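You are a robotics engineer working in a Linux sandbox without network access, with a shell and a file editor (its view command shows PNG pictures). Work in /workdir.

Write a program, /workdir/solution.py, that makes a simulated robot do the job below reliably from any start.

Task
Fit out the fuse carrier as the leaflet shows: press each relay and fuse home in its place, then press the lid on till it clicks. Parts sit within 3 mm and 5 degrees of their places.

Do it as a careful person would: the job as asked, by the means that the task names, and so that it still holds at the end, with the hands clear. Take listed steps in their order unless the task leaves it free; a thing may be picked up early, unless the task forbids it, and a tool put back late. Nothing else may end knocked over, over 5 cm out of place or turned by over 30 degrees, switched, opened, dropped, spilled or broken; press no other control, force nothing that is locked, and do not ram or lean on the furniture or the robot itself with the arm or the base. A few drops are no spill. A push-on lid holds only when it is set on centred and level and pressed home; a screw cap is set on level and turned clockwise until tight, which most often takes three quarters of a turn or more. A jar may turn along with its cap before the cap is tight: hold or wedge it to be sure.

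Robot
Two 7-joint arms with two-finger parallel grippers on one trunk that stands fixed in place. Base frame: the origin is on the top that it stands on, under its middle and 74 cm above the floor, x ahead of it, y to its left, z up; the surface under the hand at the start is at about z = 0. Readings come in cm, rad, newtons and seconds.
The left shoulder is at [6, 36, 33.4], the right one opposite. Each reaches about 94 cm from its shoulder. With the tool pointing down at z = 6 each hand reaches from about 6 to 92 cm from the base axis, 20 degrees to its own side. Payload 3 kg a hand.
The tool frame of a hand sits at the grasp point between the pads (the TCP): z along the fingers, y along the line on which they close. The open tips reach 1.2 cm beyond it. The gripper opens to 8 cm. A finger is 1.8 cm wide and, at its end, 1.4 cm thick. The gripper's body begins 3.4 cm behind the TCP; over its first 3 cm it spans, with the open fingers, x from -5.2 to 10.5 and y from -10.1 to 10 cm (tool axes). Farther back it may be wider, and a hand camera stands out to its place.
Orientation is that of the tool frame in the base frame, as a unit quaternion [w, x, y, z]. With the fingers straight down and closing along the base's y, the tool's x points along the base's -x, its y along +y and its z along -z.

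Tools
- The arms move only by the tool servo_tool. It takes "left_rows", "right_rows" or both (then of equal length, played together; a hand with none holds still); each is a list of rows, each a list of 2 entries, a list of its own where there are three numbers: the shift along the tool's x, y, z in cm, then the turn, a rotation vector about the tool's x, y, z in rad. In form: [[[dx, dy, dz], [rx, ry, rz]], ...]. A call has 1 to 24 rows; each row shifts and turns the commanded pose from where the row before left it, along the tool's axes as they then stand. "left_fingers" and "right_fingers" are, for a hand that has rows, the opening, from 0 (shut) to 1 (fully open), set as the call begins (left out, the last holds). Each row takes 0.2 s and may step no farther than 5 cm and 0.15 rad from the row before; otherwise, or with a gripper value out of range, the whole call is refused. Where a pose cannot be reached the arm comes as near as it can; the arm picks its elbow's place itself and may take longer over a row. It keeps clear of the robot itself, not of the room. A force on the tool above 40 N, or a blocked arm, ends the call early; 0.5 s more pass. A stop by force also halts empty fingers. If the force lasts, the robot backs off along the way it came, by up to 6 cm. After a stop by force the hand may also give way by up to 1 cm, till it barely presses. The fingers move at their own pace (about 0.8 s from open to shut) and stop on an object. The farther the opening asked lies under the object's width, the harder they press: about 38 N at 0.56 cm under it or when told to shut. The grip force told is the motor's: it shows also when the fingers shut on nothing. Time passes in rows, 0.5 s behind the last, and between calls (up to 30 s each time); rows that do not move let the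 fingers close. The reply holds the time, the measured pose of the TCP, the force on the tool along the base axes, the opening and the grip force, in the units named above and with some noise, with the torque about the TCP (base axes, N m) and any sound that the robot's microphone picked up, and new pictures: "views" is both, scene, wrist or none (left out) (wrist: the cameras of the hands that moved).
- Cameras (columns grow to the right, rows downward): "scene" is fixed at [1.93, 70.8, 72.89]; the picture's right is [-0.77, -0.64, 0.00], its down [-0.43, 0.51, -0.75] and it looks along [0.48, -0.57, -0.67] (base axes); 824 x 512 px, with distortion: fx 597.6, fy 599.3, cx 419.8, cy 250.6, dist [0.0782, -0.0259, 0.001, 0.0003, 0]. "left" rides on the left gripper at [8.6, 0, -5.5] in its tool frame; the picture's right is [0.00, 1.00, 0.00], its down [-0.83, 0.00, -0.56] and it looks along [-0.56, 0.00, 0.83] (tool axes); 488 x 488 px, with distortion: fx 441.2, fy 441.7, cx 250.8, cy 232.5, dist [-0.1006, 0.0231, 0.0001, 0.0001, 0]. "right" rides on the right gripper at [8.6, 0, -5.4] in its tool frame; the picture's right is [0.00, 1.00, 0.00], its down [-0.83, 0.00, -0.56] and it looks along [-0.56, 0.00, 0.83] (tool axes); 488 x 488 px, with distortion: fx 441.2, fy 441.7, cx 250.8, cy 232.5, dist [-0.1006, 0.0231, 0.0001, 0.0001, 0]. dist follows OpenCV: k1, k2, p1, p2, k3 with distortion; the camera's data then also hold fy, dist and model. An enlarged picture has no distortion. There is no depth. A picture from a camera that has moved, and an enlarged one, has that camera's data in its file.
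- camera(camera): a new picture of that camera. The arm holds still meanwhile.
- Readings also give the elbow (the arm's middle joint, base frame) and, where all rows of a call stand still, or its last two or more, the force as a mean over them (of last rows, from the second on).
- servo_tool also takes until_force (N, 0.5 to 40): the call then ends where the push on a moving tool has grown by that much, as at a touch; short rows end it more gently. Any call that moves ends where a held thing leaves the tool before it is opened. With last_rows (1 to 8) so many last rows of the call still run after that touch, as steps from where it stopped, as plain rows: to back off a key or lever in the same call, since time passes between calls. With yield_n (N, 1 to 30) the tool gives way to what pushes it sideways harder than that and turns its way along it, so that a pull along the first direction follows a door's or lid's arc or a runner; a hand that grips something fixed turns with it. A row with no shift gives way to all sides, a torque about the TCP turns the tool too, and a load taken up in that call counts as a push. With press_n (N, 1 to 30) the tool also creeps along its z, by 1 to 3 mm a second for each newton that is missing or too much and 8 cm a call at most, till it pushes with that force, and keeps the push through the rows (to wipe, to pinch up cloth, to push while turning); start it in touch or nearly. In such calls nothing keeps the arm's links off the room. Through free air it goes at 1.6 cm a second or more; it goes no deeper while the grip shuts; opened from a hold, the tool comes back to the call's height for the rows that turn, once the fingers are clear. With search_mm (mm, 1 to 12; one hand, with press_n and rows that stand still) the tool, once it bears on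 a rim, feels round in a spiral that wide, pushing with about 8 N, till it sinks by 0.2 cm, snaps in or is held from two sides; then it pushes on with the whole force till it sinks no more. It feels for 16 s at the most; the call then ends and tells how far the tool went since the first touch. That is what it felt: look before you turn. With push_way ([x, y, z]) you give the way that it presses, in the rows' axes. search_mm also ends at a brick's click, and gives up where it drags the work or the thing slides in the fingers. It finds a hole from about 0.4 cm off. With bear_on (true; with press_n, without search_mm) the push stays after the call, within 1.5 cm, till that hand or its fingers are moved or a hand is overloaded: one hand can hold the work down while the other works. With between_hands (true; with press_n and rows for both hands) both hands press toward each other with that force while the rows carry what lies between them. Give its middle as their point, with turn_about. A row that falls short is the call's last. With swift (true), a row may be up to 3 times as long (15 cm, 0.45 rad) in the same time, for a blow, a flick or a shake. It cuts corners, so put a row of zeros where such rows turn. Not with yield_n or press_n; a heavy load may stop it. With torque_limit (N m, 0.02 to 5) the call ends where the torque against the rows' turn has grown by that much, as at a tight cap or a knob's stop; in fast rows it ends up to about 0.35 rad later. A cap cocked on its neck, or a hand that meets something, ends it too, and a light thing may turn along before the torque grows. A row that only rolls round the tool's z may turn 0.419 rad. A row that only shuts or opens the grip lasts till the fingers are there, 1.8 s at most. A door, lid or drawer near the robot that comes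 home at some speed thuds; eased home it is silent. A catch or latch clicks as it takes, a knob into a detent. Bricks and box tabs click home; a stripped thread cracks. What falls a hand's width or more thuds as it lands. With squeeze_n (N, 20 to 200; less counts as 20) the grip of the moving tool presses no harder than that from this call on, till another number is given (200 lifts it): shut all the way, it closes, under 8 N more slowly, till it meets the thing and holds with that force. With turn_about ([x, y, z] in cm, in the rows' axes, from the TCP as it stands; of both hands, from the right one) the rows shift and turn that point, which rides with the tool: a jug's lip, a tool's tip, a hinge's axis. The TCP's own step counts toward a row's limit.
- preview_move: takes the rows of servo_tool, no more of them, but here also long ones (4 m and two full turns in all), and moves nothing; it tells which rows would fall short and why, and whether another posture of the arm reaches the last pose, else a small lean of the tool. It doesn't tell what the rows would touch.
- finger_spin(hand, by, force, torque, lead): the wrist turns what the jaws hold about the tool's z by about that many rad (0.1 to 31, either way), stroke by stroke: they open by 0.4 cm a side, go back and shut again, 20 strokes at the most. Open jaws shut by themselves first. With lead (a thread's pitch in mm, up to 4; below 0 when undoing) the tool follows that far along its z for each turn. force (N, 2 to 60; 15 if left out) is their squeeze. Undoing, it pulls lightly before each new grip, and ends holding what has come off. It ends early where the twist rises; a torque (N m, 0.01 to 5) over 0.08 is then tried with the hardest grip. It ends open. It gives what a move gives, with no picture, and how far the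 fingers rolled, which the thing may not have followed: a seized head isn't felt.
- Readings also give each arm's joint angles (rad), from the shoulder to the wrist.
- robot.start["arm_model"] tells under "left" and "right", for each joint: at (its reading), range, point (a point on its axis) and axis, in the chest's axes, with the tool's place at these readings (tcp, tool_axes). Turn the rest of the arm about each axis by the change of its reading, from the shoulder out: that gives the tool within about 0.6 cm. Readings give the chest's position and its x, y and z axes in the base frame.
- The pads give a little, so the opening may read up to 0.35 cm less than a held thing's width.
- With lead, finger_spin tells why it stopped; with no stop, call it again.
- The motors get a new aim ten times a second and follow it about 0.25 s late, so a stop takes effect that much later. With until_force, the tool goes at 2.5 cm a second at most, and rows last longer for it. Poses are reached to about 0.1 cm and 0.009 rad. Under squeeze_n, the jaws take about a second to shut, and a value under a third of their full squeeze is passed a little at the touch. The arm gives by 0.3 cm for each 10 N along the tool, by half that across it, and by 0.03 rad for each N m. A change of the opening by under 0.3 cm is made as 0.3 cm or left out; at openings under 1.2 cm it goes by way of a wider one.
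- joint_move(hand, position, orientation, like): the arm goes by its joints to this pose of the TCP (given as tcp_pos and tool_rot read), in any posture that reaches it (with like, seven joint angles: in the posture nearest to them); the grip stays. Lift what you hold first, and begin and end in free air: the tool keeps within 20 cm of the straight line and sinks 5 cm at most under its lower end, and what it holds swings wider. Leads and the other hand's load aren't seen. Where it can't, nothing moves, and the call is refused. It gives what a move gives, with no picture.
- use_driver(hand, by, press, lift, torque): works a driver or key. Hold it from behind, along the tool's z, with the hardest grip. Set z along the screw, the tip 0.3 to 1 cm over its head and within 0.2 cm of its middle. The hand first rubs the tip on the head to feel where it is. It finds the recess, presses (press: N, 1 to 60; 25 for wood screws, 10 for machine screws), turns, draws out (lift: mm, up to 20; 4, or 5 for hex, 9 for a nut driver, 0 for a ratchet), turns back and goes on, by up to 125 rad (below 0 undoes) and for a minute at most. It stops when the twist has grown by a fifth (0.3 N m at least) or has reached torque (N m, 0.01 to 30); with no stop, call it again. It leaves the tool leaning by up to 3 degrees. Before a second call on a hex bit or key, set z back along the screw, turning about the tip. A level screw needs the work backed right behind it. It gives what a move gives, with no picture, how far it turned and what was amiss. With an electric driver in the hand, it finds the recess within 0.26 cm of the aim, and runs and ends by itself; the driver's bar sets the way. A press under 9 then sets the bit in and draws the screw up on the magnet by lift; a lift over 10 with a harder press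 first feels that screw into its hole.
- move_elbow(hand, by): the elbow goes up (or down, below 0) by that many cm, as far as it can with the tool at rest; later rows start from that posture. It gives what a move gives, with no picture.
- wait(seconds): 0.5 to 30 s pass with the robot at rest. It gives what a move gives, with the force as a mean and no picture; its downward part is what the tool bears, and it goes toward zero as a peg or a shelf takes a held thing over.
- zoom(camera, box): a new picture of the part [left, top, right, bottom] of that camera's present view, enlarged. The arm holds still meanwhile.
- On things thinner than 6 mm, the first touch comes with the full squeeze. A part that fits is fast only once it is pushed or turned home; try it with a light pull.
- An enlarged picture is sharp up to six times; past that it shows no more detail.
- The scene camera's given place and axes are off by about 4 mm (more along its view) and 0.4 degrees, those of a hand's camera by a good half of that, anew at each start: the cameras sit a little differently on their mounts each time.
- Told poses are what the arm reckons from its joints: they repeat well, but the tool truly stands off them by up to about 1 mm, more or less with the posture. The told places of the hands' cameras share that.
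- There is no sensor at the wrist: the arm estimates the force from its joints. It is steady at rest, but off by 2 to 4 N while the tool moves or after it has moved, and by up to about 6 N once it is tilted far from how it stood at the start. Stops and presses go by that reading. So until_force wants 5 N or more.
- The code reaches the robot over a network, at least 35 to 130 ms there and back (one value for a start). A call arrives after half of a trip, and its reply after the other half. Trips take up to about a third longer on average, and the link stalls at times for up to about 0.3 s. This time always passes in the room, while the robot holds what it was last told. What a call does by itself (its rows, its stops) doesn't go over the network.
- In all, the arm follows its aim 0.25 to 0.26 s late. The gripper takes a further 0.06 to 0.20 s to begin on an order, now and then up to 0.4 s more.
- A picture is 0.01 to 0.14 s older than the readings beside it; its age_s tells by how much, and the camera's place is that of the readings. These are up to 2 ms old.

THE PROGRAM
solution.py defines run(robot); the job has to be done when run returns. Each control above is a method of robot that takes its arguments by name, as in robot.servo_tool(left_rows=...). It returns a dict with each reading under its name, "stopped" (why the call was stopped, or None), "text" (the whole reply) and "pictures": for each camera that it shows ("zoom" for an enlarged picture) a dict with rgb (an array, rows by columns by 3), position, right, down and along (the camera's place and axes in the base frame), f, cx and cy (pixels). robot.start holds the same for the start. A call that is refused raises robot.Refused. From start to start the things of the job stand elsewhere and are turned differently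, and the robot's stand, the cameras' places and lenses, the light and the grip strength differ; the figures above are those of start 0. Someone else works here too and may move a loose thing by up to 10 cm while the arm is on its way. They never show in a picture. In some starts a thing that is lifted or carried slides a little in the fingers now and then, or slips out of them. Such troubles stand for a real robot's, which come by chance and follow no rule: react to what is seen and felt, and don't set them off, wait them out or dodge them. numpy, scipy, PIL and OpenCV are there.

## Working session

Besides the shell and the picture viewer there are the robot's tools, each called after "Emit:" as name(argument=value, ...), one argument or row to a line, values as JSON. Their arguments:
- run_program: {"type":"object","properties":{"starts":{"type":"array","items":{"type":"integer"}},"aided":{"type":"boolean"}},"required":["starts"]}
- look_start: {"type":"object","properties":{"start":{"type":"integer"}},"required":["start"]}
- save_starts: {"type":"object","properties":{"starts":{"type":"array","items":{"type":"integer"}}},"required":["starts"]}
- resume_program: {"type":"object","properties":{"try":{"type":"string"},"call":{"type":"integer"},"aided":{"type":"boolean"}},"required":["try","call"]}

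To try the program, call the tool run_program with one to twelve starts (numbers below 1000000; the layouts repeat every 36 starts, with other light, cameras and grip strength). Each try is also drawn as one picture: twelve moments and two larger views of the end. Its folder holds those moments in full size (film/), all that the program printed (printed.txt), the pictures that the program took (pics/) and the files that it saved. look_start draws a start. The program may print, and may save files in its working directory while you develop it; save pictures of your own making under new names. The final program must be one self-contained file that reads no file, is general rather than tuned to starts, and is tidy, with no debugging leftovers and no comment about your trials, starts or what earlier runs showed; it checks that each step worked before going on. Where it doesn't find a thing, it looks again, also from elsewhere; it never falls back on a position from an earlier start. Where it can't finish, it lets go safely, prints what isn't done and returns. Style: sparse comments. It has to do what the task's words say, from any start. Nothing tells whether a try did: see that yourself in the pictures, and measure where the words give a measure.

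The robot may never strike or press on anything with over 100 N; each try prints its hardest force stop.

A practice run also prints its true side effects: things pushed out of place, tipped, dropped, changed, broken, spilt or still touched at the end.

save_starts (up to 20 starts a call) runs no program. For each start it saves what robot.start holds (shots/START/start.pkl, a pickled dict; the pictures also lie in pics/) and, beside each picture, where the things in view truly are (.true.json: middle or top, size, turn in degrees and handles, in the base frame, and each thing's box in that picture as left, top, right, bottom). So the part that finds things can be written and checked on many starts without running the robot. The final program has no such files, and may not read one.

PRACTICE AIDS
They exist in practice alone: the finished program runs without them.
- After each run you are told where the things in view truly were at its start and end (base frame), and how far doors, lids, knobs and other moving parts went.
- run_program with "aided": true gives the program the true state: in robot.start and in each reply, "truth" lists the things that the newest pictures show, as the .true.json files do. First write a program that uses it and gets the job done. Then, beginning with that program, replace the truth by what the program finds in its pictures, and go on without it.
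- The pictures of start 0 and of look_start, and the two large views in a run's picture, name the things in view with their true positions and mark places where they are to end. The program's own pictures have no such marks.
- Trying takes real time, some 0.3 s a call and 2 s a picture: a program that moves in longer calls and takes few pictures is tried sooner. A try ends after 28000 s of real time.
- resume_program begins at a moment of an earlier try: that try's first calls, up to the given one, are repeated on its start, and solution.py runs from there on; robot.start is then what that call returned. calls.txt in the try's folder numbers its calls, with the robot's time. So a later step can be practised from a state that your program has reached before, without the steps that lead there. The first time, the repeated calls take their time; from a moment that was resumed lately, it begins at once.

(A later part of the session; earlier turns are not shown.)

```bash
cd /workdir && cat src/i_plan.py src/g_grips.py
```

```text
# ---------------------------------------------------------------- planning

Pick = collections.namedtuple('Pick', 'cost hand goal back width opening move', defaults=[np.zeros(3)])
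Drag = collections.namedtuple('Drag', 'cost hand goal back move opening')
DETOUR = 3.0


def crowding(gap):
    """The cost of passing obstacles by that gap."""
    return np.interp(gap, (0.15, 0.3, 0.6, 1.2), (3.0, 1.5, 0.5, 0.0))


def descents(goals, ways):
    """For each goal, poses along its way up from it, the last being 7 cm higher."""
    paths = np.repeat(goals[:, None], 6, 1)
    paths[..., :3, 3] += (ways / ways[:, 2:])[:, None] * np.array([0, 0.7, 1.5, 2.7, 4.5, 7])[:, None]
    return paths


def way_of(plan):
    """The tool's poses from above a loose part down to it, along the bench if it is dragged, and up again."""
    down, end = steps_between(plan.back, plan.goal, 3), pose(plan.move) @ plan.goal
    return down + steps_between(plan.goal, end, 3) + [shift(z=7) @ end] if plan.move.any() else down


class Planner(Scout):
    """Chooses grips and places that keep both arms clear of everything."""

    def __init__(self, robot):
        super().__init__(robot)
        self.failures = []

    def strain(self, hand, start, end, gap, skip=()):
        """How awkward the best posture is for a straight move of the hand, or None if there is none."""
        options = self.options(hand, start, steps_between(start, end, 3), self.scenery(skip), hand_balls(gap), count=4)
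        return min((strain for _, strain in itertools.islice(options, 2)), default=None)

    def shyness(self, hand, goal):
        """A cost for poses like those that have failed."""
        gaps = [gap_between(goal, failed) for other, failed in self.failures if other == hand]
        return sum(0.2 + 2.3 * np.exp(-(degrees / 16) ** 2) for cm, degrees in gaps if cm < 2.5)

    def seating_cost(self, hand, part, grip, width):
        """The cost of pressing the part in with the tool at that pose in its frame, or None if that cannot be done."""
        goal = self.socket(part) @ grip
        way = np.array([shift(z=z) @ goal for z in (0, 1, 2.5, 4.5)])
        gap = hand_clearance(way, hand_balls(width + 0.3), self.scenery([part.name])).min()
        strain = self.strain(hand, way[-1], goal, width, [part.name]) if gap > 0.1 and grip[2, 2] < -0.8 else None
        return None if strain is None else strain + 0.3 * crowding(gap) + self.shyness(hand, goal)

    def takeover(self, giver, part, grip, width, known):
        """The best grip for the other hand on a part that the giver holds with its tool at that pose in the part's frame."""
        apart = np.full(len(part.grips), -1.0)
        for opening in {taker.opening for taker in part.grips}:
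            some = [i for i, taker in enumerate(part.grips) if taker.opening == opening]
            apart[some] = hands_apart(grip, width, [part.grips[i].pose for i in some], opening)
        costs = np.array([taker.cost for taker in part.grips]) + 1.5 * crowding(apart + 0.3)
        best = None
        for i in [i for i in np.argsort(costs) if apart[i] > 0.25][:40]:
            if best and costs[i] > best.cost:
                break
            taker, key = part.grips[i], (giver, i)
            if key not in known:
                known[key] = self.seating_cost(OTHER[giver], part, taker.pose, taker.width)
            if known[key] is not None and (not best or costs[i] + known[key] < best.cost):
                best = taker._replace(cost=costs[i] + known[key])
        return best

    def clear_picks(self, part):
        """Yields grips on the loose part that the hand can come down to, the best first."""
        costs, grips, sizes = pick_grips(part)
        body = hand_balls(3)[64:]
        looms = (grips[:, 2, :3] @ body[:, :3].T + body[:, 3]).max(1) + grips[:, 2, 3] - part.height
        upright = (grips[:, 2, 2] < -0.9) & (grips[:, 2, 3] > 1.6)
        direct = (looms < 2.9) | upright
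        costs = costs + DETOUR * ~direct
        order, heap = np.argsort(costs), []
        solids = [solid for solid in self.scenery([part.name])[1:] if distance(part.leads[0], solid) < 32]
        for batch in np.array_split(order, len(order) // 500 + 1):
            while heap and heap[0][0] < costs[batch[0]]:
                yield heapq.heappop(heap)[2:]
            for opening in np.unique(sizes[batch, 1]):
                balls, some = hand_balls(opening), batch[sizes[batch, 1] == opening]
                goals = part.pose @ grips[some]
                clear = ((hand_clearance(goals, balls, solids) > 0.15) & (hand_clearance(goals, balls[64:], [TABLE]) > 0.6)
                         & (hand_clearance(goals, balls[:64], part.solids(part.pose)) > 0.1))
                some, goals = some[clear], goals[clear]
                for j, ways in enumerate((-goals[:, :3, 2], np.tile(Z, (len(goals), 1))) if len(some) else ()):
                    paths = descents(goals, ways)
                    gaps = hand_clearance(paths, balls, solids).min(1)
                    gaps[hand_clearance(paths[:, 1:4], balls[:64], part.solids(part.pose)).min(1) < 0.1] = 0
                    for i, path, gap in zip(some[gaps > 0.15], paths[gaps > 0.15], gaps[gaps > 0.15]):
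                        cost = costs[i] + crowding(gap) + 0.05 * j
                        heapq.heappush(heap, (cost, (i, j), Pick(cost, None, path[0], path[-1], *sizes[i]), direct[i], upright[i]))
        while heap:
            yield heapq.heappop(heap)[2:]

    def plan_pick(self, part, hands=HANDS):
        """The best way to pick the part up, or None."""
        best, strains, seatings, known, checks = None, {}, {}, {}, 0
        for pick, direct, upright in self.clear_picks(part):
            if len(strains) > 240 or (best and (pick.cost > best.cost - 0.4 or checks > 24)):
                break
            for hand in hands:
                key = hand, tuple(pick.goal[:3, :3].round(2).ravel()), tuple(pick.back[:2, 3].round() // 3)
                if key not in strains:
                    strains[key] = self.strain(hand, pick.back, pick.goal, pick.opening, [part.name])
                if strains[key] is None:
                    continue
                cost, grip = pick.cost + strains[key] + self.shyness(hand, pick.goal), inv(part.pose) @ pick.goal
                if upright:
                    key += (round(grip[2, 3], 1),)
                    if key not in seatings:
                        seatings[key] = self.seating_cost(hand, part, grip, pick.width)
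                    cost += 2 * DETOUR if seatings[key] is None else seatings[key] - 1
                elif direct and (not best or cost < best.cost):
                    taker = self.takeover(hand, part, grip, pick.width, known)
                    cost, checks = cost + (min(0.6 * taker.cost - 1, DETOUR) if taker else DETOUR), checks + 1
                if not best or cost < best.cost:
                    best = pick._replace(cost=cost, hand=hand)
        return best

    def plan_meeting(self, giver, part, taker):
        """A pose for the part in free air where both hands hold it at ease, and the giver's posture."""
        grip, side, best = inv(self.grasp), SIDE[giver], (np.inf, None, None)
        across = grip[:2, 2] if np.linalg.norm(grip[:2, 2]) > 0.3 else grip[:2, 0]
        facing = turn(Z, -90 * side - heading(across))
        low = [block(BASE, (-99, -99, 0), (99, 99, self.clutter + 1))]
        for tilt, (x, y, z), yaw in itertools.product((30, 15, 50, 75), ((27, 0, 19), (33, 0, 22), (24, -9, 21), (24, 9, 21), (30, 0, 32)), (-30, 0, -55)):
            T = flat(x, y, yaw * side, z) @ turn(X, tilt * side) @ facing
            goal, other = T @ grip, T @ taker.pose
            for q, strain in itertools.islice(self.options(giver, goal, [goal @ shift(z=-3), goal @ shift(z=-7)], self.scenery() + low, count=3), 1):
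                solids = self.scenery() + low + self.arm_solids(giver, q)
                for _, more in itertools.islice(self.options(OTHER[giver], other @ shift(z=-7), [other @ shift(z=-3), other], solids,
                                                             hand_balls(taker.opening), count=3), 1):
                    cost = strain + more + 0.03 * z + self.shyness(giver, goal)
                    best = min(best, (cost, T, q), key=lambda choice: choice[0])
        return best[1:]

    def plan_put_down(self, hand, part):
        """A tool pose that lays the held part on a free patch of the bench, from where it is easy to take."""
        rests = [rest @ way for rest in part.rests for way in part.turns]
        rest = min(rests, key=lambda T: (T @ inv(self.grasp))[2, 2] - 0.35 * (abs(T[2, 2]) < 0.5 and part.half @ np.abs(T[2, :2]) < 1.45))
        rest = shift(*-apply(rest, part.middle)[:2], 0.05 - apply(rest, part.corners)[:, 2].min()) @ rest
        laying = rest @ inv(self.grasp)
        laying[2, 3] += max(0.1 - hand_clearance(laying, hand_balls(self.gap(hand) + 1.5), [TABLE]), 0)
        retake = hand_down((0, 0, 1.7), heading(rest[:3, 2]), -15)
        solids, here, choices = self.scenery([part.name])[1:], self.tool(hand)[:2, 3], []
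        for x, y in itertools.product(range(12, 50, 3), self.carrier[1, 3] + np.arange(-48, 49, 3)):
            room = min(distance(np.array([x, y, 1.0]), solid) for solid in solids)
            if room > 3.5:
                spots = np.array([flat(x, y, yaw) for yaw in range(0, 360, 30)])
                gaps, later = (hand_clearance(spots @ T, hand_balls(5), solids) for T in (laying, retake))
                costs = (0.02 * np.linalg.norm(here - (x, y)) + 0.03 * abs(x - 34) + 0.4 * max(5.5 - room, 0)
                         + crowding(0.4 * gaps) + 2 * crowding(0.4 * later))
                choices += list(zip(costs[gaps > 0.8], spots[gaps > 0.8]))
        best, found = (np.inf, None), 0
        for cost, spot in sorted(choices, key=lambda choice: choice[0]):
            if found > 40 or cost > best[0] - 1:
                break
            strain = self.strain(hand, shift(z=7) @ spot @ laying, spot @ laying, 5)
            found += strain is not None
            if strain is not None and cost + strain < best[0]:
                again = [self.strain(other, shift(z=7) @ spot @ retake, spot @ retake, 5) for other in HANDS]
                cost += strain + min((s for s in again if s is not None), default=9) + self.shyness(hand, spot @ laying)
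                best = min(best, (cost, spot @ laying), key=lambda choice: choice[0])
        return best[1]

    def plan_push(self, point):
        """The hand and its pose for pushing straight down with the tool at that point."""
        best = np.inf, None
        for hand, yaw in itertools.product(HANDS, range(0, 360, 45)):
            goal = hand_down(point, yaw)
            strain = self.strain(hand, shift(z=5) @ goal, goal, 0)
            if strain is not None:
                cost = strain + np.dot(gap_between(self.tool(hand), goal), (0.02, 0.003)) + self.shyness(hand, goal)
                best = min(best, (cost, (hand, goal)), key=lambda choice: choice[0])
        if best[1] is None:
            raise Setback('no hand can push there')
        return best[1]

    def drag_moves(self, part, solids):
        """Shifts along the bench, by direction and length, and the cost of ending there; it is infinite where the part is blocked."""
        shifts = np.array([[pose(turn(Z, angle)[:3, 0] * length) for length in np.arange(1, 22.1, 1.5)] for angle in range(0, 360, 15)])
        room = hand_clearance(shifts @ part.pose, np.c_[part.skin, np.zeros(len(part.skin))], solids)
        free = np.minimum.accumulate(room, 1) > min(part.room(part.pose, solids), 0.5) - 0.12
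        lying = part.levelled(part.pose)
        yaw = heading(lying[:3, 2 if abs(lying[2, 2]) < 0.5 else 0])
        retakes = np.array([hand_down((*part.leads[0][:2], 1.65), yaw + side, pitch) for side in (0, 180) for pitch in (-15, 0, 25)])
        ease = (hand_clearance(shifts[free][:, None] @ retakes, hand_balls(4.5), solids) - [0, 0.1, 0.3, 0.1, 0.1, 0.3]).max(1)
        moves, costs = shifts[free][:, :3, 3], np.full(free.shape, np.inf)
        ends = part.leads[0] + moves
        costs[free] = (np.interp(ease, (-3, 0.3, 0.6, 1.2, 2.4), (16, 9, 3, 1, 0)) + 0.15 * np.linalg.norm(moves, axis=1)
                       + np.maximum(8 - ends[:, 0], 0) + 3 * np.maximum(np.abs(ends - self.carrier[:3, 3])[:, 1] - 52, 0)
                       + 0.3 * crowding(room[free]))
        costs[:, 0] += 6
        return shifts, costs - 0.3 * np.minimum(room[:, :1], 1)

    def drag_grips(self, part, solids):
        """Yields poses with the shut fingertips on the part, and poses from which to come down to them; the best first."""
        T, sizes = part.pose, np.array([*part.half, part.height / 2])
        up = np.abs(T[2, :3]).argmax()
        top = part.middle + np.sign(T[2, up]) * sizes * BASE[up, :3]
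        plain = list(itertools.product(range(0, 360, 10), (0, -8, -16, -24, 15, 25, 35), (0, -12, 12), *3 * [(0,)]))
        odd = np.random.default_rng(0).uniform((0, -34, -28, -1, -1, -1), (360, 56, 28, 1, 1, 1), (60000, 6))
        angles, offsets = np.hsplit(np.r_[plain, odd], 2)
        offsets = np.clip(1.1 * offsets, -0.72, 0.72) * sizes * (np.arange(3) != up)
        goals = np.tile(BASE, (len(angles), 1, 1))
        goals[:, :3, :3] = Rotation.from_euler('ZYX', angles + [0, 180, 0], degrees=True).as_matrix()
        corners = np.c_[np.clip(angles[:, 1:] / 6, -1, 1) * [-0.8, 1.2], np.full(len(angles), TIP)]
        goals[:, :3, 3] = apply(T, top + offsets) - np.einsum('nij,nj->ni', goals[:, :3, :3], corners)
        costs = np.abs(angles) @ [0, 0.03, 0.1] + 1.4 * np.linalg.norm(offsets, axis=1)
        balls, heap, sink = hand_balls(0), [], shift(z=2 * sizes[up] - apply(T, top)[2])
        for some in np.array_split(np.argsort(costs), len(costs) // 600):
            while heap and heap[0][0] < costs[some[0]]:
                yield heapq.heappop(heap)[2:]
            above = hand_clearance(sink @ goals[some], balls[64:], [TABLE])
            clear = (above > 0.3) & (hand_clearance(goals[some], balls, solids) > 0.2)
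            some, above = some[clear], above[clear]
            for j, ways in enumerate((np.tile(Z, (len(some), 1)), -goals[some, :3, 2])) if len(some) else ():
                paths = descents(goals[some], ways)
                gaps = hand_clearance(paths, balls, solids).min(1)
                totals = costs[some] + 0.1 * j + crowding(gaps) + 0.4 * crowding(above)
                for i, cost, path in zip(some[gaps > 0.2], totals[gaps > 0.2], paths[gaps > 0.2]):
                    heapq.heappush(heap, (cost, (i, j), cost, path[0], path[-1]))
        while heap:
            yield heapq.heappop(heap)[2:]

    def plan_drag(self, part, hands=HANDS):
        """The best way to slide the part into the open under the shut fingertips, or None."""
        solids = [solid for solid in self.scenery([part.name])[1:] if distance(part.leads[0], solid) < 48]
        shifts, ends = self.drag_moves(part, solids)
        free, best, tried = np.isfinite(ends), None, set()
        for cost, goal, back in self.drag_grips(part, solids):
            key = tuple((goal[:2, :3] * 7).round().ravel())
            if not free.any() or len(tried) > 450 or (best and cost + ends.min() + len(tried) / 80 > best.cost - 0.4):
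                break
            able = [hand for hand in hands if key not in tried and self.strain(hand, back, goal, 0, [part.name]) is not None]
            tried.add(key)
            if not able:
                continue
            gaps = np.zeros(free.shape)
            gaps[free] = hand_clearance(shifts[free] @ goal, hand_balls(0), solids)
            gaps = np.minimum.accumulate(gaps, 1)
            costs = np.where(gaps > 0.2, cost + ends + 0.5 * crowding(gaps), np.inf)
            for i in np.argsort(costs.min(1))[:3]:
                end, total = shifts[i, costs[i].argmin()] @ goal, costs[i].min()
                if total > (best.cost if best else 99) or hand_clearance(descents(end[None], Z[None]), hand_balls(0), solids).min() < 0.2:
                    continue
                drag = Drag(total, None, goal, back, end[:3, 3] - goal[:3, 3], 0)
                for hand in able:
                    for _, strain in itertools.islice(self.options(hand, back, way_of(drag), solids, hand_balls(0), count=4), 1):
                        strain += self.shyness(hand, goal) + 0.02 * min(gap_between(self.tool(hand), goal)[1], 40)
                        if not best or total + strain < best.cost:
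                            best = drag._replace(cost=total + strain, hand=hand)
        return best

# ---------------------------------------------------------------- grips

PAD = np.array([(x, 0, z) for x in np.linspace(-0.8, 0.8, 9) for z in np.linspace(-0.45, 1.15, 9)])
Grip = collections.namedtuple('Grip', 'cost pose width opening')


def pad_area(part, grips, axis):
    """For tool poses in the part's frame, the smaller of the areas on which the two pads meet its body."""
    areas = []
    for side in (-1, 1):
        off = np.abs(moved(grips, PAD + side * part.half[axis] * Y) - Z * part.height / 2)
        areas.append((ramp(off[..., 1 - axis] - part.half[1 - axis], 0.05, -0.15)
                      * ramp(off[..., 2] - part.height / 2, 0.05, -0.15)).sum(1) * 0.04)
    return np.minimum(*areas)


def pick_grips(part):
    """Ways to take the loose part: costs, tool poses in its frame, widths and openings, as arrays."""
    T, found = part.pose, []
    heights = apply(T, part.corners)[:, 2]
    levels = np.arange(heights.min() + 0.2, heights.max() - 0.3, 0.33)
    angles = np.array(list(itertools.product((-20, -15, -10, -5, 0, 10, 20, 30, 40, 50), (0, -8, 8, -17, 17), (0, -12, 12))))
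    turns = np.array([turn(Y, pitch) @ turn(X, lean) @ turn(Z, skew) @ shift(z=-0.8) for pitch, lean, skew in angles])
    for axis, side in itertools.product(np.flatnonzero(np.abs(T[2, :2]) < 0.7), (1, -1)):
        close, width = side * BASE[axis, :3], 2 * part.half[axis]
        down = min((s * way for way in (BASE[1 - axis, :3], Z) for s in (1, -1)), key=lambda way: T[2, :3] @ way)
        square = pose(part.middle, np.c_[np.cross(close, down), close, down])
        for along, level in itertools.product((0, -0.35, 0.35, -0.7, 0.7, -1.05, 1.05), levels):
            poses = square @ shift(along) @ turns
            lowest = moved(T @ poses, hand_balls(width + 1)[:64, :3])[..., 2].min(1)
            poses[:, :3, 3] += (level - lowest)[:, None] * T[2, :3]
            area = pad_area(part, poses, axis)
            cost = (1.2 / (area + 0.01) + np.abs(angles) @ [0.012, 0.07, 0.06] + 0.2 * abs(along)
                    + 0.4 * (level < 0.3) + 3 * np.maximum(poses[:, :3, 2] @ T[2, :3] + 0.75, 0))
            found += [(cost[area > 0.3] + extra, poses[area > 0.3], np.tile((width, width + spare), ((area > 0.3).sum(), 1)))
                      for spare, extra in ((1.6, 0), (1.0, 0.4), (0.6, 1.2))]
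    return [np.concatenate(column) for column in zip(*found)]


def seat_grips(part):
    """Ways to hold the part from above for pressing it in, the best first."""
    grips = []
    for yaw, height, pitch, along in itertools.product((0, 90, 180, 270), (-0.4, -0.1, 0.2), (0, -12, 12, -24, 24), (0, -0.4, 0.4)):
        axis = int(yaw % 180 == 0)
        T = hand_down((0, 0, part.height + height - 0.8), yaw, pitch) @ shift(along, 0, -0.8)
        cost = 2.5 / (pad_area(part, T[None], axis)[0] + 0.01) + 0.06 * abs(pitch) + abs(along)
        grips += [Grip(cost + extra, T, 2 * part.half[axis], 2 * part.half[axis] + spare) for spare, extra in ((1.3, 0), (0.8, 0.3))]
    return sorted(grips, key=lambda grip: grip.cost)


def hands_apart(giver, giver_gap, takers, taker_gap):
    """The least gap between the giving hand and each taking hand that comes in along its own axis."""
    poses = np.asarray(takers)[:, None] @ np.array([shift(z=-d) for d in (0, 0.8, 1.6, 3)])
    balls, solids = hand_balls(taker_gap), hand_solids(giver, giver_gap)
    return hand_clearance(poses, balls, solids).min(1)
```

```bash
cd /workdir && cat tmp/k8.py; echo ----; cat tmp/k9.py; echo ----; cat tmp/k10.py; echo ----; cat tmp/ed.py; echo ---; cat dev/reg.py; echo; cat dev/dbg.py
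```

```text
import pickle,numpy as np,sys
np.set_printoptions(precision=2,suppress=True)
o=sorted(sum((pickle.load(open(f'/workdir/tmp/k7_{i}.pkl','rb')) for i in(0,1)),[]),key=lambda r:(r['d'],r['n']))
N=np.linalg.norm
bad=lambda e,t:N(e)>.42 or abs(t)>5
print('old bad',sum(bad(r['oe'],r['ote']) and r['old']>.35 for r in o),'new bad',sum(bad(r['e'],r['te']) and r['ra']>.35 for r in o),'rejected',sum(r['ra']<=.35 for r in o),'of',len(o))
g=[r for r in o if not bad(r['e'],r['te']) and r['ra']>.35]; print('rms',np.sqrt(np.mean([N(r['e'])**2 for r in g])).round(3),np.sqrt(np.mean([r['te']**2 for r in g])).round(2))
for r in o:
    if (bad(r['e'],r['te']) and r['ra']>.35) or (len(sys.argv)>1 and bad(r['pe'],r['pte'])):
        print(f"{r['d']}#{r['n']} {r['tag']} {r['c']} tilt {r['tt']} r {r['old']:.2f}>{r['ra']:.2f} prior err {r['pe']} {r['pte']} new err {r['e']} {r['te']}")
----
exec(open('/workdir/dev/reg.py').read())
for pat in ('028_*','025_*','023_*','024*','026*','027*'):
  prev=None
  for d,n,tag,r,tr,tt in reports(pat):
    if tag!='held' or tr is None:
        if tag in('again','offer','seated','examine'): prev=None
        continue
    m=pickle.load(open(f'{d}/v{n:03d}.pkl','rb')); tool=m['tool']; loc=apply(inv(tool),tr); p=PARTS[r['colour']]
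    if prev and prev[0]==(d,m['hand'],r['colour']):
        dl=loc-prev[1]; te=tt-tilt(tool@r['grasp'])-prev[2]
        if np.linalg.norm(dl)>.27: print(d.split('/')[-1],n,r['colour'],'tool-frame slide',dl,'gravity in tool then/now',-prev[3][2,:3],-tool[2,:3],'dtilt',te)
    prev=((d,m['hand'],r['colour']),loc,tt-tilt(r['T']),tool)
----
exec(open('/workdir/dev/reg.py').read())
rows=[]
for a in sys.argv[1:]:
    s,n=a.split('#'); n=int(n); d=f'/workdir/runs/028_start{s}'; v=rview(d,n); r=pickle.load(open(f'{d}/r{n:03d}_held.pkl','rb')); p=PARTS[r['colour']]
    tool=v.meta['tool']; g=inv(tool)@r['T']; ray=unit((apply(g,p.middle)-apply(inv(tool),v.eye))*[1,0,1]); held=near(tool,(0.4,0.06,0.4),(1.2,4,1.2)); ims=[]
    for dep in (-.7,0,.7):
        guess=pose(dep*ray)@g; T,ra=p.settle([v],tool@guess,lambda P:held(P@inv(guess)),(0.25,0.2,0.15,0.1,0.08,0.06),0)
        sc,ar=p.shape.score(v,T[None]); sw=p.shape.sweep(v,T,np.zeros((1,3)))[0]
        im=draw(v,p.shape,T,txt=f'{a} {dep}>{(inv(tool)@T-g)[:3,3]@ray:.2f} r{ra:.2f}'); cv2.putText(im,f'sc {sc[0]:.1f}/{ar[0]:.1f} sw {sw:.2f}',(5,60),0,.8,(0,0,255),2); ims.append(im)
    rows.append(np.hstack(ims))
cv2.imwrite('/workdir/tmp/m.png',np.vstack(rows))
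----
def sub(f,a,b,n=1):
    s=open(f).read(); assert s.count(a)>=1,(f,a); open(f,'w').write(s.replace(a,b) if n==0 else s.replace(a,b,n))
def between(f,a,b,new):
    s=open(f).read(); i=s.index(a); j=s.index(b,i) if b else len(s); open(f,'w').write(s[:i]+new+s[j:])
A,B,C,D,P,F,G,S,I,J=['/workdir/src/'+n+'.py' for n in 'a_math b_kin c_rig d_vision e_parts f_fixed g_grips h_scout i_plan j_job'.split()]
---
exec(open('/workdir/dev/rv.py').read())
import re,os
def reports(pat):
    """yields (dir, n, tag, pkl, true centre or None, true tilt)"""
    for d in sorted(_g.glob(f'/workdir/runs/{pat}')):
        for l in open(d+'/log.txt' if os.path.exists(d+'/log.txt') else d+'/printed.txt'):
            m=re.match(r'\s+#(\d+) (\w+) (\w+) r(\S+) \[(.*?)\] tilt (\d+)(?: \| err \[(.*?)\] tilt (\d+))?',l)
            if not m: continue
            n,tag=int(m[1]),m[2]; f=f'{d}/r{n:03d}_{tag}.pkl'
            if not os.path.exists(f) or not os.path.exists(f'{d}/v{n:03d}.png'): continue
            c=np.array(m[5].split(),float); tr=None if m[7] is None else c-np.array(m[7].split(),float)
            yield d,n,tag,pickle.load(open(f,'rb')),tr,m[8] and int(m[8])
_S={}
def supports(d):
    if d not in _S:
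        c=sorted(_g.glob(d+'/s*.pkl'))[0]; _S[d]=rjob(d,int(c[-8:-4])).supports()
    return _S[d]
def centre(p,T): return apply(T,[0,0,(p.height-p.pins)/2])
def tilt(T): return round(np.degrees(np.arccos(T[2,2])))


import pickle, os, time
np.set_printoptions(precision=2, suppress=True, linewidth=170)
import builtins
LOG = open('log.txt', 'w')
def print(*a, **k):
    builtins.print(*a, file=LOG, flush=True, **k)
    s = ' '.join(map(str, a))
    if s.startswith(('Trying again', 'Giving up', 'Not fitted', 'All parts')): builtins.print(s.replace('Trying again: ', '')[:70])
    if 'passed its limit' in s: builtins.print('FS', s[:40])
PICS = []
TRUTH = {}
CALLS = [0]
def trace(rig, name, a, o):
    CALLS[0] += 1
    for t in o.get('truth') or []: TRUTH[t['name']] = t
    if name == 'preview_move' and 'fall short' in o['text'] and ('no clear' in o['text'] or sum(len(v) for v in a.values()) > 1): print('   PV', o['text'][:300])
    if name in ('zoom', 'camera', 'preview_move', 'wait'): return
    hs = [h for h in HANDS if h + '_rows' in a or a.get('hand') == h] or HANDS
    kw = {k.split('_')[0] if 'fing' not in k else 'f': (round(float(v), 2)) for k, v in a.items() if not k.endswith('_rows') and k not in ('hand', 'position', 'orientation', 'like', 'push_way')}
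    snd = [l for l in o['text'].split('\n') if l.strip() and not l.startswith(('left_', 'right_', 'time_s', 'stops so far', 'chest', 'left joints', 'right joints', 'stopped'))]
    for h in hs:
        print(f"  [{o['time_s']:.0f}] {name[:2]} {h[0]} {kw or ''}", o[h + '_tcp_pos'], 'F', o[h + '_force'], 'g', o[h + '_finger_gap'], (o['stopped'] or '')[:90], '|'.join(snd)[:300])
def seen(rig, hand, picture, view):
    view.n = len(PICS); PICS.append(None)
    view.meta = dict(hand=hand, tool=rig.tool(hand), gap=rig.gap(hand), mount=rig.mount[hand], gains=np.mean(rig.tints[hand] or [1.0], 0), screens=view.screens, pic={k: v for k, v in picture.items() if k != 'rgb'})
    cv2.imwrite(f'v{view.n:03d}.png', picture['rgb'][:, :, ::-1]); pickle.dump(view.meta, open(f'v{view.n:03d}.pkl', 'wb'))
def report(tag, job, part, view, T, rating):
    im = np.clip(view.rgb, 0, 255).astype(np.uint8)[:, :, ::-1].copy()
    p, a, _, _, cr = part.shape.outline(view, T)
    for u, v, c in zip(view.project(apply(T, p - .06 * a)), view.project(apply(T, p + .06 * a)), cr):
        cv2.line(im, tuple((u * 16).astype(int)), tuple((v * 16).astype(int)), (255, 255, 0) if c else (255, 0, 255), 1, cv2.LINE_AA, 4)
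    cv2.putText(im, f'{view.n} {tag} {rating:.2f}', (5, 34), 0, 1.2, (0, 0, 255), 3)
    cv2.imwrite(f'r{view.n:03d}_{tag}.jpg', im)
    pickle.dump(dict(tag=tag, colour=part.colour, T=T, rating=rating, grasp=job.grasp, pose=part.pose, truth=[t for n, t in TRUTH.items() if n.startswith(part.colour)]), open(f'r{view.n:03d}_{tag}.pkl', 'wb'))
    c = apply(T, [0, 0, (part.height - part.pins) / 2]); tr = [t for n, t in TRUTH.items() if n.startswith(part.colour)]
    s = f"   #{view.n} {tag} {part.colour} r{rating:.2f} {c} tilt {np.degrees(np.arccos(T[2, 2])):.0f}"
    if tr: s += f" | err {c - tr[0]['centre']} tilt {tr[0]['tilt']}"
    if job.holder and tag == 'held':
        D = inv(job.grasp) @ inv(job.tool(job.holder)) @ T; s += f" | slid {D[:3, 3]} {np.degrees(rotvec(D))}"
    print(s)
def _wrap(cls, name):
    f = getattr(cls, name)
    def g(self, *a, **k):
        t = time.process_time()
        if not name.startswith('plan'): print(f'== {name}', *[x.name for x in a if hasattr(x, 'name')])
        r = f(self, *a, **k)
        if name == 'plan_pick': print(f'   plan_pick {time.process_time() - t:.1f}s', r and (r.hand, round(r.cost, 1), r.goal[:3, 3], round(np.degrees(np.arccos(-r.goal[2, 2]))), round(r.opening, 1)))
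        elif name.startswith('plan'): print(f'   {name} {time.process_time() - t:.1f}s', (r.hand, round(r.cost, 1), r.move, r.goal[:3, 2]) if name == 'plan_drag' and r else '')
        return r
    setattr(cls, name, g)
for _n in 'survey find press_home put_lid_back pick_up drag put_down hand_over insert take_lid press_lid plan_pick plan_drag plan_meeting plan_put_down'.split(): _wrap(Job, _n)

KEEP = 'things carrier lid holder grasp width mount tints camera load exits clutter failures lid_home closed sights'.split()
def snapshot(job):
    st = {k: v for k, v in job.robot.start.items() if k not in ('pictures', 'text', 'truth')}
    st['pictures'] = {h: {k: (v if k != 'rgb' else np.zeros((len(v), 1))) for k, v in job.lens[h].items()} for h in HANDS}
    d = dict(start=st, state={k: v for k, v in job.state.items() if k not in ('pictures', 'text', 'truth')}, job={k: getattr(job, k) for k in KEEP},
             parts=[(p.pose, p.leads, p.seated) for p in job.parts], held=job.held and job.held.colour, calls=CALLS[0], pics=len(PICS))
    pickle.dump(d, open(f's{CALLS[0]:04d}.pkl', 'wb')); print(f'-- call {CALLS[0]}')
class Proxy:
    def __init__(s, r, start): s.r = r; s.start = start
    def __getattr__(s, k): return getattr(s.r, k)
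def restore(robot, d):
    j = Job(Proxy(robot, d['start'])); j.state.update(d['state']); j.__dict__.update(d['job'])
    for p, x in zip(j.parts, d['parts']):
        p.pose, p.leads, p.seated = x
        if p.colour == d['held']: j.held = p
    CALLS[0] = d['calls']; PICS[:] = [None] * d['pics']
    return j

PATIENCE = 2000
_call = Rig.call
def _capped(self, name, **a):
    if self.state['time_s'] > 2600: raise SystemError('dev cap')
    return _call(self, name, **a)
Rig.call = _capped
_fit = Job.fit
def _fit2(self, part):
    self._t0 = self.state['time_s']; return _fit(self, part)
Job.fit = _fit2
_snap = snapshot
def snapshot(job):
    _snap(job); job._n = getattr(job, '_n', [])[-12:] + [job.state['time_s']]
    if len(job._n) > 12 and job._n[-1] - job._n[0] < 60: raise DeadEnd('dev: spinning')
```

```bash
cd /workdir && cat src/c_rig.py src/h_scout.py
```

```text
# ---------------------------------------------------------------- the robot

TABLE = block(BASE, (-200, -200, -50), (200, 200, 0))
POST = [block(BASE, (0, 0, 0), (0, 0, 5), 4.8),
        block(BASE, (-8, -2.4, 9.0), (7.1, 2.4, 10.8)),
        block(shift(-0.3, 0, 10) @ turn(Y, -6.6), (-2.2, -1.5, 0), (2.2, 1.5, 90))]
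STILL = [[0.0, 0.0, 0.0], [0.0, 0.0, 0.0]]
FULL_GAP = 8.0


def reading_pose(state, hand):
    w, x, y, z = state[hand + '_tool_rot']
    return pose(state[hand + '_tcp_pos'], Rotation.from_quat([x, y, z, w]).as_matrix())


def steps_between(A, B, step, angle=0.14):
    """Poses along the straight way from A to B, B being the last."""
    D = inv(A) @ B
    d = np.r_[D[:3, 3], rotvec(D)]
    n = max(1, int(np.ceil(max(np.linalg.norm(d[:3]) / step, np.linalg.norm(d[3:]) / angle))))
    return [nudged(A, d * (i + 1) / n) for i in range(n)]


class Rig:
    """The two arms: readings, straight moves, and joint moves that keep clear of all known things."""

    def __init__(self, robot):
        self.robot = robot
        self.state = dict(robot.start)
        self.chain = {hand: Chain(robot.start, hand) for hand in HANDS}
        self.load = {hand: np.zeros((0, 4)) for hand in HANDS}
        self.things = {'wall': wall_solids(shift(20))}
        self.clutter = 28.0
        self.lens = robot.start['pictures']
        self.camera = {hand: inv(self.tool(hand)) @ camera_pose(self.lens[hand]) for hand in HANDS}
        self.mount = {hand: BASE for hand in HANDS}
        self.tints = {hand: [] for hand in HANDS}
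        self.drift = {hand: 0.0 for hand in HANDS}
        self.fixtures = [TABLE] + POST + [solid for hand in HANDS for solid in self.stand(hand)]

    def stand(self, hand, spare=0.0):
        """The part of an arm that stays in place: foot, column, plate, housing and shoulder."""
        shoulder = pose(self.chain[hand].shoulder)
        foot = shift(*shoulder[:2, 3])
        return [block(foot @ shift(0.5, -0.6 * SIDE[hand]), 0 * Z, 13.2 * Z, 9.2),
                block(foot, 22 * Z, 30 * Z, 7.5 + spare), block(foot, (-16, -9.5, 0), (1, 9.5, 1.6)),
                block(foot, (-14, -7.5, 0), (-2, 7.5, 13), spare), block(shoulder, 0 * Z, 0 * Z, 11 + spare)]

    def call(self, name, **arguments):
        try:
            reply = getattr(self.robot, name)(**arguments)
        except self.robot.Refused as refusal:
            print('   REFUSED', name, refusal, np.array(arguments.get('like', 0)))  #DBG
            raise Setback(f'{name} was refused: {refusal}')
        self.state.update(reply)
        trace(self, name, arguments, reply)  #DBG
        return reply

    def tool(self, hand):
        return reading_pose(self.state, hand)

    def joints(self, hand):
        return np.array(self.state[hand + '_joint angles'], float)

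    def gap(self, hand):
        return self.state[hand + '_finger_gap']

    def force(self, hand):
        return np.array(self.state[hand + '_force'], float)

    def hand(self, hand):
        return np.r_[hand_balls(self.gap(hand)), self.load[hand]]

    def scenery(self, skip=()):
        return self.fixtures + [solid for name, solids in self.things.items() if name not in skip for solid in solids]

    def arm_solids(self, hand, q):
        centres, radii = self.chain[hand].balls(q, np.zeros((0, 4)))
        return (hand_solids(self.chain[hand].tool(q)[0], self.gap(hand))
                + [block(pose(centre), 0 * Z, 0 * Z, radius) for centre, radius in zip(centres[0], radii)])

    def solids(self, hand, skip=()):
        return self.scenery(skip) + self.arm_solids(OTHER[hand], self.joints(OTHER[hand]))

    def look(self, hand, point=None, half=3.3, skip=()):
        """A view from the hand's camera: all it sees, or half cm to each side of the point."""
        lens = self.lens[hand]
        size = len(lens['rgb'])
        centre, reach = np.full(2, size / 2), size / 2
        if point is not None:
            local = apply(inv(self.tool(hand) @ self.camera[hand]), point)
            ray = local[:2] / max(local[2], 1)
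            reach = np.clip(lens['f'] * half / max(local[2], 1), size / 12, size / 2)
            centre = np.clip(ray * (1 + lens['dist'][0] * min(ray @ ray, 1)) * lens['f'] + [lens['cx'], lens['cy']], reach, size - reach)
        picture = self.call('zoom', camera=hand, box=[int(v) for v in (*(centre - reach), *(centre + reach))])['pictures']['zoom']
        tint = white_balance(picture['rgb']) if point is None and len(self.tints[hand]) < 4 else None
        self.tints[hand] += [] if tint is None else [tint]
        view = View(picture, self.mount[hand], np.mean(self.tints[hand] or [1.0], 0))
        solids = hand_solids(self.tool(hand), self.gap(hand))[:4] + self.solids(hand, skip)[1:]
        view.screens = [solid for solid in solids if view.covers(solid)]
        seen(self, hand, picture, view)  #DBG
        return view

    def rows(self, hand, goal, step):
        poses = [self.tool(hand)]
        poses += steps_between(poses[0], goal, step)
        return [[D[:3, 3].tolist(), rotvec(D).tolist()] for D in (inv(a) @ b for a, b in zip(poses, poses[1:]))]

    def can_reach(self, hand, goal):
        return 'fall short' not in self.call('preview_move', **{hand + '_rows': self.rows(hand, goal, 1.5)[:24]})['text']

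    def arm_fits(self, hand, poses):
        """Whether the arm keeps off everything while the tool goes on from the present posture through the poses."""
        chain, q, balls = self.chain[hand], self.joints(hand), self.hand(hand)
        track = chain.follow(poses, q)
        if track is None:
            return False
        gaps = clearances(*chain.balls(np.r_[[q], track], balls[balls[:, 3] > 4]), self.solids(hand))
        return (gaps.min(0) > np.minimum(gaps[0] - 0.2, 0.4)).all()

    def can_take(self, hand, goal):
        """Whether the robot knows of any posture for that tool pose."""
        D = inv(self.tool(hand)) @ goal
        rows = [[D[:3, 3].tolist(), rotvec(D).tolist()]]
        return 'no clear posture' not in self.call('preview_move', **{hand + '_rows': rows})['text']

    def line(self, hand, goal, step=3.5, gap=None, **options):
        """Straight move of the tool; returns why it stopped early, or None."""
        rows = self.rows(hand, goal, step)
        if gap is not None:
            options[hand + '_fingers'] = gap / FULL_GAP
        for first in range(0, len(rows), 24):
            stopped = self.call('servo_tool', **{hand + '_rows': rows[first:first + 24]}, **options)['stopped']
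            if stopped:
                return stopped
        if 'press_n' not in options:
            self.drift[hand] = float(np.clip(self.force(hand)[2], -2, 6))
        return None

    def glide(self, hand, goal, **options):
        """A straight move that has to arrive; rows count from the commanded pose, which a push leaves too deep."""
        for _ in range(3):
            stopped = self.line(hand, goal, **options)
            miss, angle = gap_between(self.tool(hand), goal)
            if miss < 0.3 or (stopped and 'left the tool' not in stopped):
                break
        if miss > 0.6 or angle > 4:
            raise Setback(f'the {hand} hand fell short by {miss:.1f} cm ({stopped})')

    def fingers(self, hand, gap, **options):
        self.call('servo_tool', **{hand + '_rows': [STILL], hand + '_fingers': gap / FULL_GAP}, **options)
        return self.gap(hand)

    def creep(self, hand, goal):
        """A slow move to the goal that also takes up what the joints' friction leaves over."""
        self.glide(hand, goal, step=1.5)
        for _ in range(2):
            self.call('wait', seconds=0.5)
            miss = inv(self.tool(hand)) @ goal
            if np.linalg.norm(miss[:3, 3]) < 0.07:
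                break
            self.line(hand, nudged(self.tool(hand), 0.5 * np.r_[miss[:3, 3], rotvec(miss)]))

    def pushing(self, hand, newtons):
        """The options for a push straight down, on top of what the force read in free air."""
        return {'press_n': min(newtons + self.drift[hand], 30), 'push_way': (-self.tool(hand)[2, :3]).tolist()}

    def press(self, hand, newtons, rows, **options):
        """Pushes straight down; returns the reply's text."""
        return self.call('servo_tool', **{hand + '_rows': [STILL] * rows}, **self.pushing(hand, newtons), **options)['text']

    def options(self, hand, goal, onward=(), solids=None, balls=None, count=8):
        """Clear postures for the goal, best first, from which the tool can go on through further poses."""
        chain = self.chain[hand]
        solids = self.solids(hand) if solids is None else solids
        balls = self.hand(hand) if balls is None else balls
        large, bulk = balls[balls[:, 3] > 4], balls[balls[:, 3] > 1]
        q = chain.postures(goal)
        cost = chain.strain(q) + (0.35 if len(self.load[hand]) else 0.12) * np.abs(q - self.joints(hand)).max(1)
        for _ in range(count):
            if not np.isfinite(cost).any():
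                return
            best, least = q[cost.argmin()], cost.min()
            cost[np.abs(q - best).max(1) < 0.5] = np.inf
            if clearance(*chain.balls(best, balls), solids)[0] < 0.7:
                continue
            track = chain.follow(onward, best) if len(onward) else best[None]
            if track is not None and clearance(*chain.balls(track, large), solids).min() > 0.7:
                centres, radii = chain.balls(np.r_[[best], track], bulk)
                gap = min(clearance(centres, radii, self.stand(OTHER[hand], 2.0)).min(),
                          clearance(centres[:, -len(bulk):], bulk[:, 3], self.stand(hand, 1.5)).min())
                squeeze = (np.interp(gap, (-1.3, -0.5, 0.3, 0.7, 1.2), (9, 5, 2, 0.5, 0))
                           + np.interp(clearance(centres[:, :-len(bulk)], radii[:-len(bulk)], POST).min(), (0.7, 2, 3.5), (4, 1, 0)))
                yield best, max(least, chain.strain(track).max()) + squeeze

    def waypoints(self, hand, start, end):
        """Postures that may serve on the way between two others."""
        chain, nodes = self.chain[hand], []
        poses = chain.tool([start, end])
        for q, T, other in zip((start, end), poses, poses[::-1]):
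            for way, length in itertools.product((Z, -T[:3, 2], unit((30, 0, 45) - T[:3, 3])), (6, 14, 26)):
                track = chain.follow(steps_between(T, pose(way * length) @ T, 4), q)
                nodes += [] if track is None else [track[-1]]
            for height in (4, 9):
                for goal in steps_between(shift(z=height) @ T, shift(z=height) @ other, 15, 0.8):
                    postures = chain.postures(goal)
                    nodes += list(postures[np.argsort(np.abs(postures - q).sum(1) + chain.strain(postures))[:1]])
        for q1, q2, q7 in itertools.product((-0.7, 0.1, 0.9), (-0.9, -0.4), (start[6], end[6])):
            nodes.append([q1, q2, 0, 1.6 - q2 * 1.2, 0, 1.3, q7])
        rng = np.random.default_rng(0)
        scattered = start + rng.random((40, 7)) * (end - start) + rng.normal(0, 0.3, (40, 7)) - [0, 0.25, 0, 0, 0, 0, 0]
        return np.clip(np.r_[nodes, scattered], chain.low + 0.1, chain.high - 0.1)

    def route(self, hand, end):
        """Postures through which joint moves lead clear of everything to the end posture, or None. A load is carried low."""
        chain, balls = self.chain[hand], self.hand(hand)
        solids = self.solids(hand) + self.stand(OTHER[hand], 1.5)
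        start = self.joints(hand)
        ceiling = chain.tool([start, end])[:, 2, 3].max() + 5 if len(self.load[hand]) else np.inf

        def gaps(q):
            centres, radii = chain.balls(q, balls)
            return np.c_[clearances(centres, radii, solids), (centres[..., 2] - radii).min(1) - self.clutter]

        def is_clear(a, b):
            along = gaps(np.linspace(a, b, 3 + int(np.abs(b - a).max() / 0.04)))
            ends = along[[0, -1]].min(0) - 0.3
            return (along.min(0) > np.minimum(ends, np.clip(ends[:-1].min(), 0.7, 2.0))).all()

        def overshoot(a, b):
            q = np.linspace(a, b, 5)
            return np.maximum(chain.tool(q)[:, 2, 3].reshape(q.shape[:-1]).max(0) - ceiling, 0)

        if overshoot(start, end) < 3 and is_clear(start, end):
            return [end]
        nodes = self.waypoints(hand, start, end)
        nodes = np.r_[[start, end], nodes[gaps(nodes).min(1) > 2.5]]
        length, checked = np.abs(nodes[:, None] - nodes).max(2) + 0.5 + 0.15 * overshoot(nodes[:, None], nodes[None]), set()
        for _ in range(150):
            before = dijkstra(length, indices=0, return_predecessors=True)[1]
            if before[1] < 0:
                break
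            way = [1]
            while way[0]:
                way.insert(0, before[way[0]])
            for edge in zip(way, way[1:]):
                if edge not in checked and not is_clear(*nodes[list(edge)]):
                    length[edge] = np.inf
                    break
                checked.add(edge)
            else:
                return list(nodes[way[1:]])
        return None

    def swing(self, hand, q):
        """A joint move, in halves where the tool would stray too far or the robot finds no way for a single one."""
        start = self.joints(hand)
        poses = self.chain[hand].tool(np.linspace(start, q, 13))
        p = poses[:, :3, 3]
        if np.linalg.norm(p - np.linspace(p[0], p[-1], 13), axis=1).max() < 15 and p[:, 2].min() > min(p[[0, -1], 2]) - 3.5:
            x, y, z, w = Rotation.from_matrix(poses[-1, :3, :3]).as_quat().tolist()
            try:
                reply = self.call('joint_move', hand=hand, position=p[-1].tolist(), orientation=[w, x, y, z], like=q.tolist())
            except Setback:
                if np.abs(q - start).max() < 0.4:
                    if not self.can_reach(hand, poses[-1]):
                        raise
                    return self.glide(hand, poses[-1], until_force=15)
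            else:
                if reply['stopped'] or gap_between(self.tool(hand), poses[-1])[0] > 1.5:
                    raise Setback(f'the {hand} arm did not arrive ({reply["stopped"]})')
                if np.abs(self.joints(hand) - q).max() > 1.0:
                    raise Setback(f'the {hand} arm took another posture')
                return None
        self.swing(hand, (start + q) / 2)
        return self.swing(hand, q)

    def travel(self, hand, goal, onward=(), skip=(), like=None):
        """Brings the tool to the goal by a clear way, in the given posture or the best one."""
        why, tries = 'no clear way', 0
        if not all(self.can_take(hand, T) for T in [goal, *onward[-1:]]):
            raise Setback(f'the {hand} arm has no posture for that place')
        for q, _ in self.options(hand, goal, onward, self.solids(hand, skip)) if like is None else [(like, 0)]:
            try:
                way = self.route(hand, q)
                for via in way or ():
                    self.swing(hand, via)
                if way:
                    return
            except Setback as setback:
                why, tries = setback, tries + 1
                if self.state['stopped'] or tries > 2:
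                    break
        raise Setback(f'the {hand} arm could not travel: {why}')

# ---------------------------------------------------------------- finding things

SURVEY = [(37, 6), (19, 20), (34, 39)]
SEARCH = [(30, 0), (42, 22), (42, -22), (16, 16), (16, -16), (26, 44), (26, -44), (46, 44), (46, -44),
          (3, 15), (3, -15), (12, 56), (12, -56), (58, 30), (58, -30), (36, 64), (36, -64)]
SURE, LIKELY = 0.62, 0.42
PARKED = np.array([-2.1, 0, 1.2, 2.0, 0, 1.7, 0])


class Scout(Rig):
    """Finds the things on the bench and keeps track of them."""

    def __init__(self, robot):
        super().__init__(robot)
        self.parts = make_parts()
        self.carrier = self.lid = self.holder = self.held = self.grasp = None
        self.sights = []

    def supports(self):
        return self.things['carrier'] + self.things['racks'] + self.things.get('lid', [])[:1]

    def socket(self, part):
        return self.carrier @ part.seat

    def socketed(self, part):
        """Whether the part was last seen with its pins in its socket."""
        if part.pose is None:
            return False
        off = inv(self.socket(part)) @ part.pose
        return (np.abs(off[:3, 3]) < (0.4, 0.4, 0.8)).all() and min(gap_between(off, way)[1] for way in part.twins) < 10

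    def note_carrier(self, T):
        self.carrier = T
        self.things.update(carrier=carrier_solids(T), racks=rack_solids(T), wall=wall_solids(flat(*T[:2, 3])))

    def note_lid(self, T):
        self.lid = T
        self.things['lid'] = [] if T is None else lid_solids(T)

    def note(self, part, T, leads=()):
        part.pose, part.leads = T, list(leads) if T is None else [apply(T, part.middle)]
        rough = [block(pose(lead), (-2.2, -2.2, -1.5), (2.2, 2.2, part.half[0])) for lead in part.leads[:1]]
        self.things[part.name] = rough if T is None else part.solids(T)

    def park(self, hand):
        """Swings the arm out to its side, with the shoulder's housing turned away from the bench's middle."""
        goal = self.chain[hand].tool(PARKED)[0]
        if gap_between(self.tool(hand), goal)[0] > 3:
            try:
                self.travel(hand, goal, like=PARKED)
            except Setback:
                self.travel(hand, goal)

    def aimed(self, hand, point, away, yaw, pitch):
        """The tool pose from which the camera has the point a little above the middle of its picture."""
        T = hand_down((0, 0, 0), yaw, pitch)
        return pose(point - apply(T @ self.camera[hand], (0, -0.08 * away, away))) @ T

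    def watch(self, point, away):
        """Brings a camera to where it sees the point, from another side than lately; returns its hand."""
        around = point + np.array([(x, y, 0) for x in (-1.3, 0, 1.3) for y in (-1.3, 0, 1.3)])
        screens = [solid for solid in self.scenery()[1:] if distance(point, solid) > 0]
        choices = []
        for hand, yaw, pitch in itertools.product(HANDS, range(0, 360, 30), (8, 25)):
            goal = self.aimed(hand, point, away, yaw, pitch)
            eye = apply(goal, self.camera[hand][:3, 3])
            cost = (6 * hidden(around, eye, screens).mean() + 0.02 * pitch + 0.02 * np.linalg.norm(goal[:3, 3] - self.tool(hand)[:3, 3])
                    + 3 * sum(np.linalg.norm(eye - old) < 0.4 * away for old in self.sights))
            for _, strain in itertools.islice(self.options(hand, goal, solids=self.scenery(), count=2), 1):
                choices.append((cost + strain, hand, goal, eye))
        for _, hand, goal, eye in sorted(choices, key=lambda choice: choice[0])[:3]:
            try:
                self.park(OTHER[hand])
                self.travel(hand, goal)
                self.sights.append(eye)
                return hand
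            except Setback as setback:
                print(setback)
        return None

    def overview(self, hand):
        """Views of this hand's half of the bench; its camera's place is calibrated on the way."""
        views = []
        for x, y in SURVEY:
            try:
                self.park(OTHER[hand])
                self.travel(hand, self.aimed(hand, np.array([x, SIDE[hand] * y, 0]), 48, 0, 30))
            except Setback as setback:
                print(setback)
            if not views:
                self.mount[hand] = pose(find_mount(self.look(hand), self.tool(hand), self.gap(hand)))
                self.fingers(hand, 0)
            views.append(self.look(hand))
        return views

    def survey(self):
        """Finds the carrier, the leaflet, the lid and about where the parts are."""
        for hand in HANDS:
            x, _, z = self.tool(hand)[:3, 3]
            self.line(hand, shift(min(52 - x, 0), 0, max(40 - z, 0.1)) @ self.tool(hand), gap=6.4)
        overviews = {hand: self.overview(hand) for hand in HANDS}
        views = overviews['left'] + overviews['right']
        carrier, leaflet = CARRIER_WORDS.search(views, CARRIER_TOP), find_leaflet(views)
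        for x, y in SEARCH:
            if carrier is not None and leaflet is not None:
                break
            hand = self.watch(np.array([x, y, 0.0]), 52)
            views += [self.look(hand)] if hand else []
            carrier = CARRIER_WORDS.search(views[-1:], CARRIER_TOP) if carrier is None else carrier
            leaflet = find_leaflet(views) if leaflet is None else leaflet
        if carrier is None:
            raise DeadEnd('the carrier was not found')
        self.note_carrier(carrier)
        self.things['leaflet'] = [] if leaflet is None else leaflet_solids(leaflet)
        self.note_lid(LID_WORDS.search(views, LID_TOP))
        self.clutter = 5.0
        for hand in HANDS:
            gains = rack_balance(overviews[hand], carrier)
            if gains is not None:
                self.tints[hand] = 4 * [gains]
                for view in overviews[hand]:
                    view.tint(gains)
        for view in views:
            view.screens += self.things['leaflet']
            for part in self.parts:
                self.glimpse(part, view)

    def glimpse(self, part, view, keen=False):
        """Updates about where the part may be; returns the spots that this view offers."""
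        screens, view.screens = view.screens, [s for s in view.screens if not any(s is own for own in self.things.get(part.name, ()))]
        spots = [spot for spot in part.spots(view, self.supports(), keen) if distance(spot, bench_solid(self.carrier)) < 0]
        if part.pose is None or not any(np.linalg.norm(spot - part.leads[0]) < 2 for spot in spots):
            unseen = [lead for lead in part.leads if not view.shows(lead + np.r_[np.eye(3), -np.eye(3)[:2]], 8).all()]
            if part.pose is None or not unseen:
                self.note(part, None, spots[:2] + unseen + spots[2:])
        view.screens = screens
        return spots

    def examine(self, hand, part, spots, bar=SURE, keen=False):
        """Looks closely at the spots till the part is at one of them with a rating above the bar."""
        for spot in spots[:3]:
            view = self.look(hand, spot, 3.6, skip=[part.name])
            pixels = sorted(part.blobs(view, keen), key=lambda p: np.linalg.norm(p - view.project(spot)))
            fits = [part.locate(view, pixel, self.supports()) for pixel in pixels[:1 + keen]]
            if np.linalg.norm(spot - apply(self.socket(part), part.middle)) < 3:
                fits.append(part.in_socket(view, self.socket(part)))
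            fits = [fit for fit in fits if min(distance(apply(fit[0], part.middle), solid) for solid in self.fixtures) > 0]
            T, rating = max(fits, key=lambda fit: fit[1], default=(None, 0))
            T is None or report('examine', self, part, view, T, rating)  #DBG
            if rating > bar:
                self.note(part, T)
                part.view = view
                return True
            if part.pose is None:
                rest = [lead for lead in part.leads if np.linalg.norm(lead - spot) > 2]
                self.note(part, None, rest + [spot] * bool(rating > LIKELY))
        return False

    def check_lid(self, view):
        """Follows the lid, should it have been moved."""
        view.screens = [s for s in view.screens if not any(s is own for own in self.things['lid'])]
        known = self.lid is not None
        if known and LID_WORDS.match(view, self.lid, 0.7, 0.15, (-2, 0, 2))[0] > 0.55:
            return
        found = LID_WORDS.search([view], LID_TOP)
        if found is not None or (known and view.shows(apply(self.lid, LID_WORDS.words[:, :3] * [1, 1, 0] + 0.1 * Z), 15).all()):
            self.note_lid(found)

    def find(self, part):
        """Measures where the part and its neighbours lie now."""
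        self.sights, places = [], [(np.array([x, y, 1.0]), 44) for x, y in SEARCH * 2]
        last = part.leads[0] if part.leads else self.carrier[:3, 3]
        places.sort(key=lambda place: np.linalg.norm(place[0] - last))
        places = [(last, 40)] + places[::2] + places[1::2]
        for tries in range(len(places) + 4):
            point, away = (part.leads[0], 28) if part.leads and tries % 3 < 2 else places.pop(0) if places else (last, 28)
            hand = self.watch(point, away)
            if hand is None:
                continue
            if self.gap(hand) > 1:
                self.fingers(hand, 0)
            view = self.look(hand)
            self.check_lid(view)
            spots = {other: self.glimpse(other, view, other is part and tries > 0) for other in self.parts if not other.seated}
            if self.examine(hand, part, spots.pop(part), SURE if tries < 3 else LIKELY, tries > 0):
                for other in spots:
                    self.examine(hand, other, [spot for spot in spots[other] if np.linalg.norm(spot - part.leads[0]) < 14])
                return
        raise DeadEnd(f'the {part.name} was not found')
```

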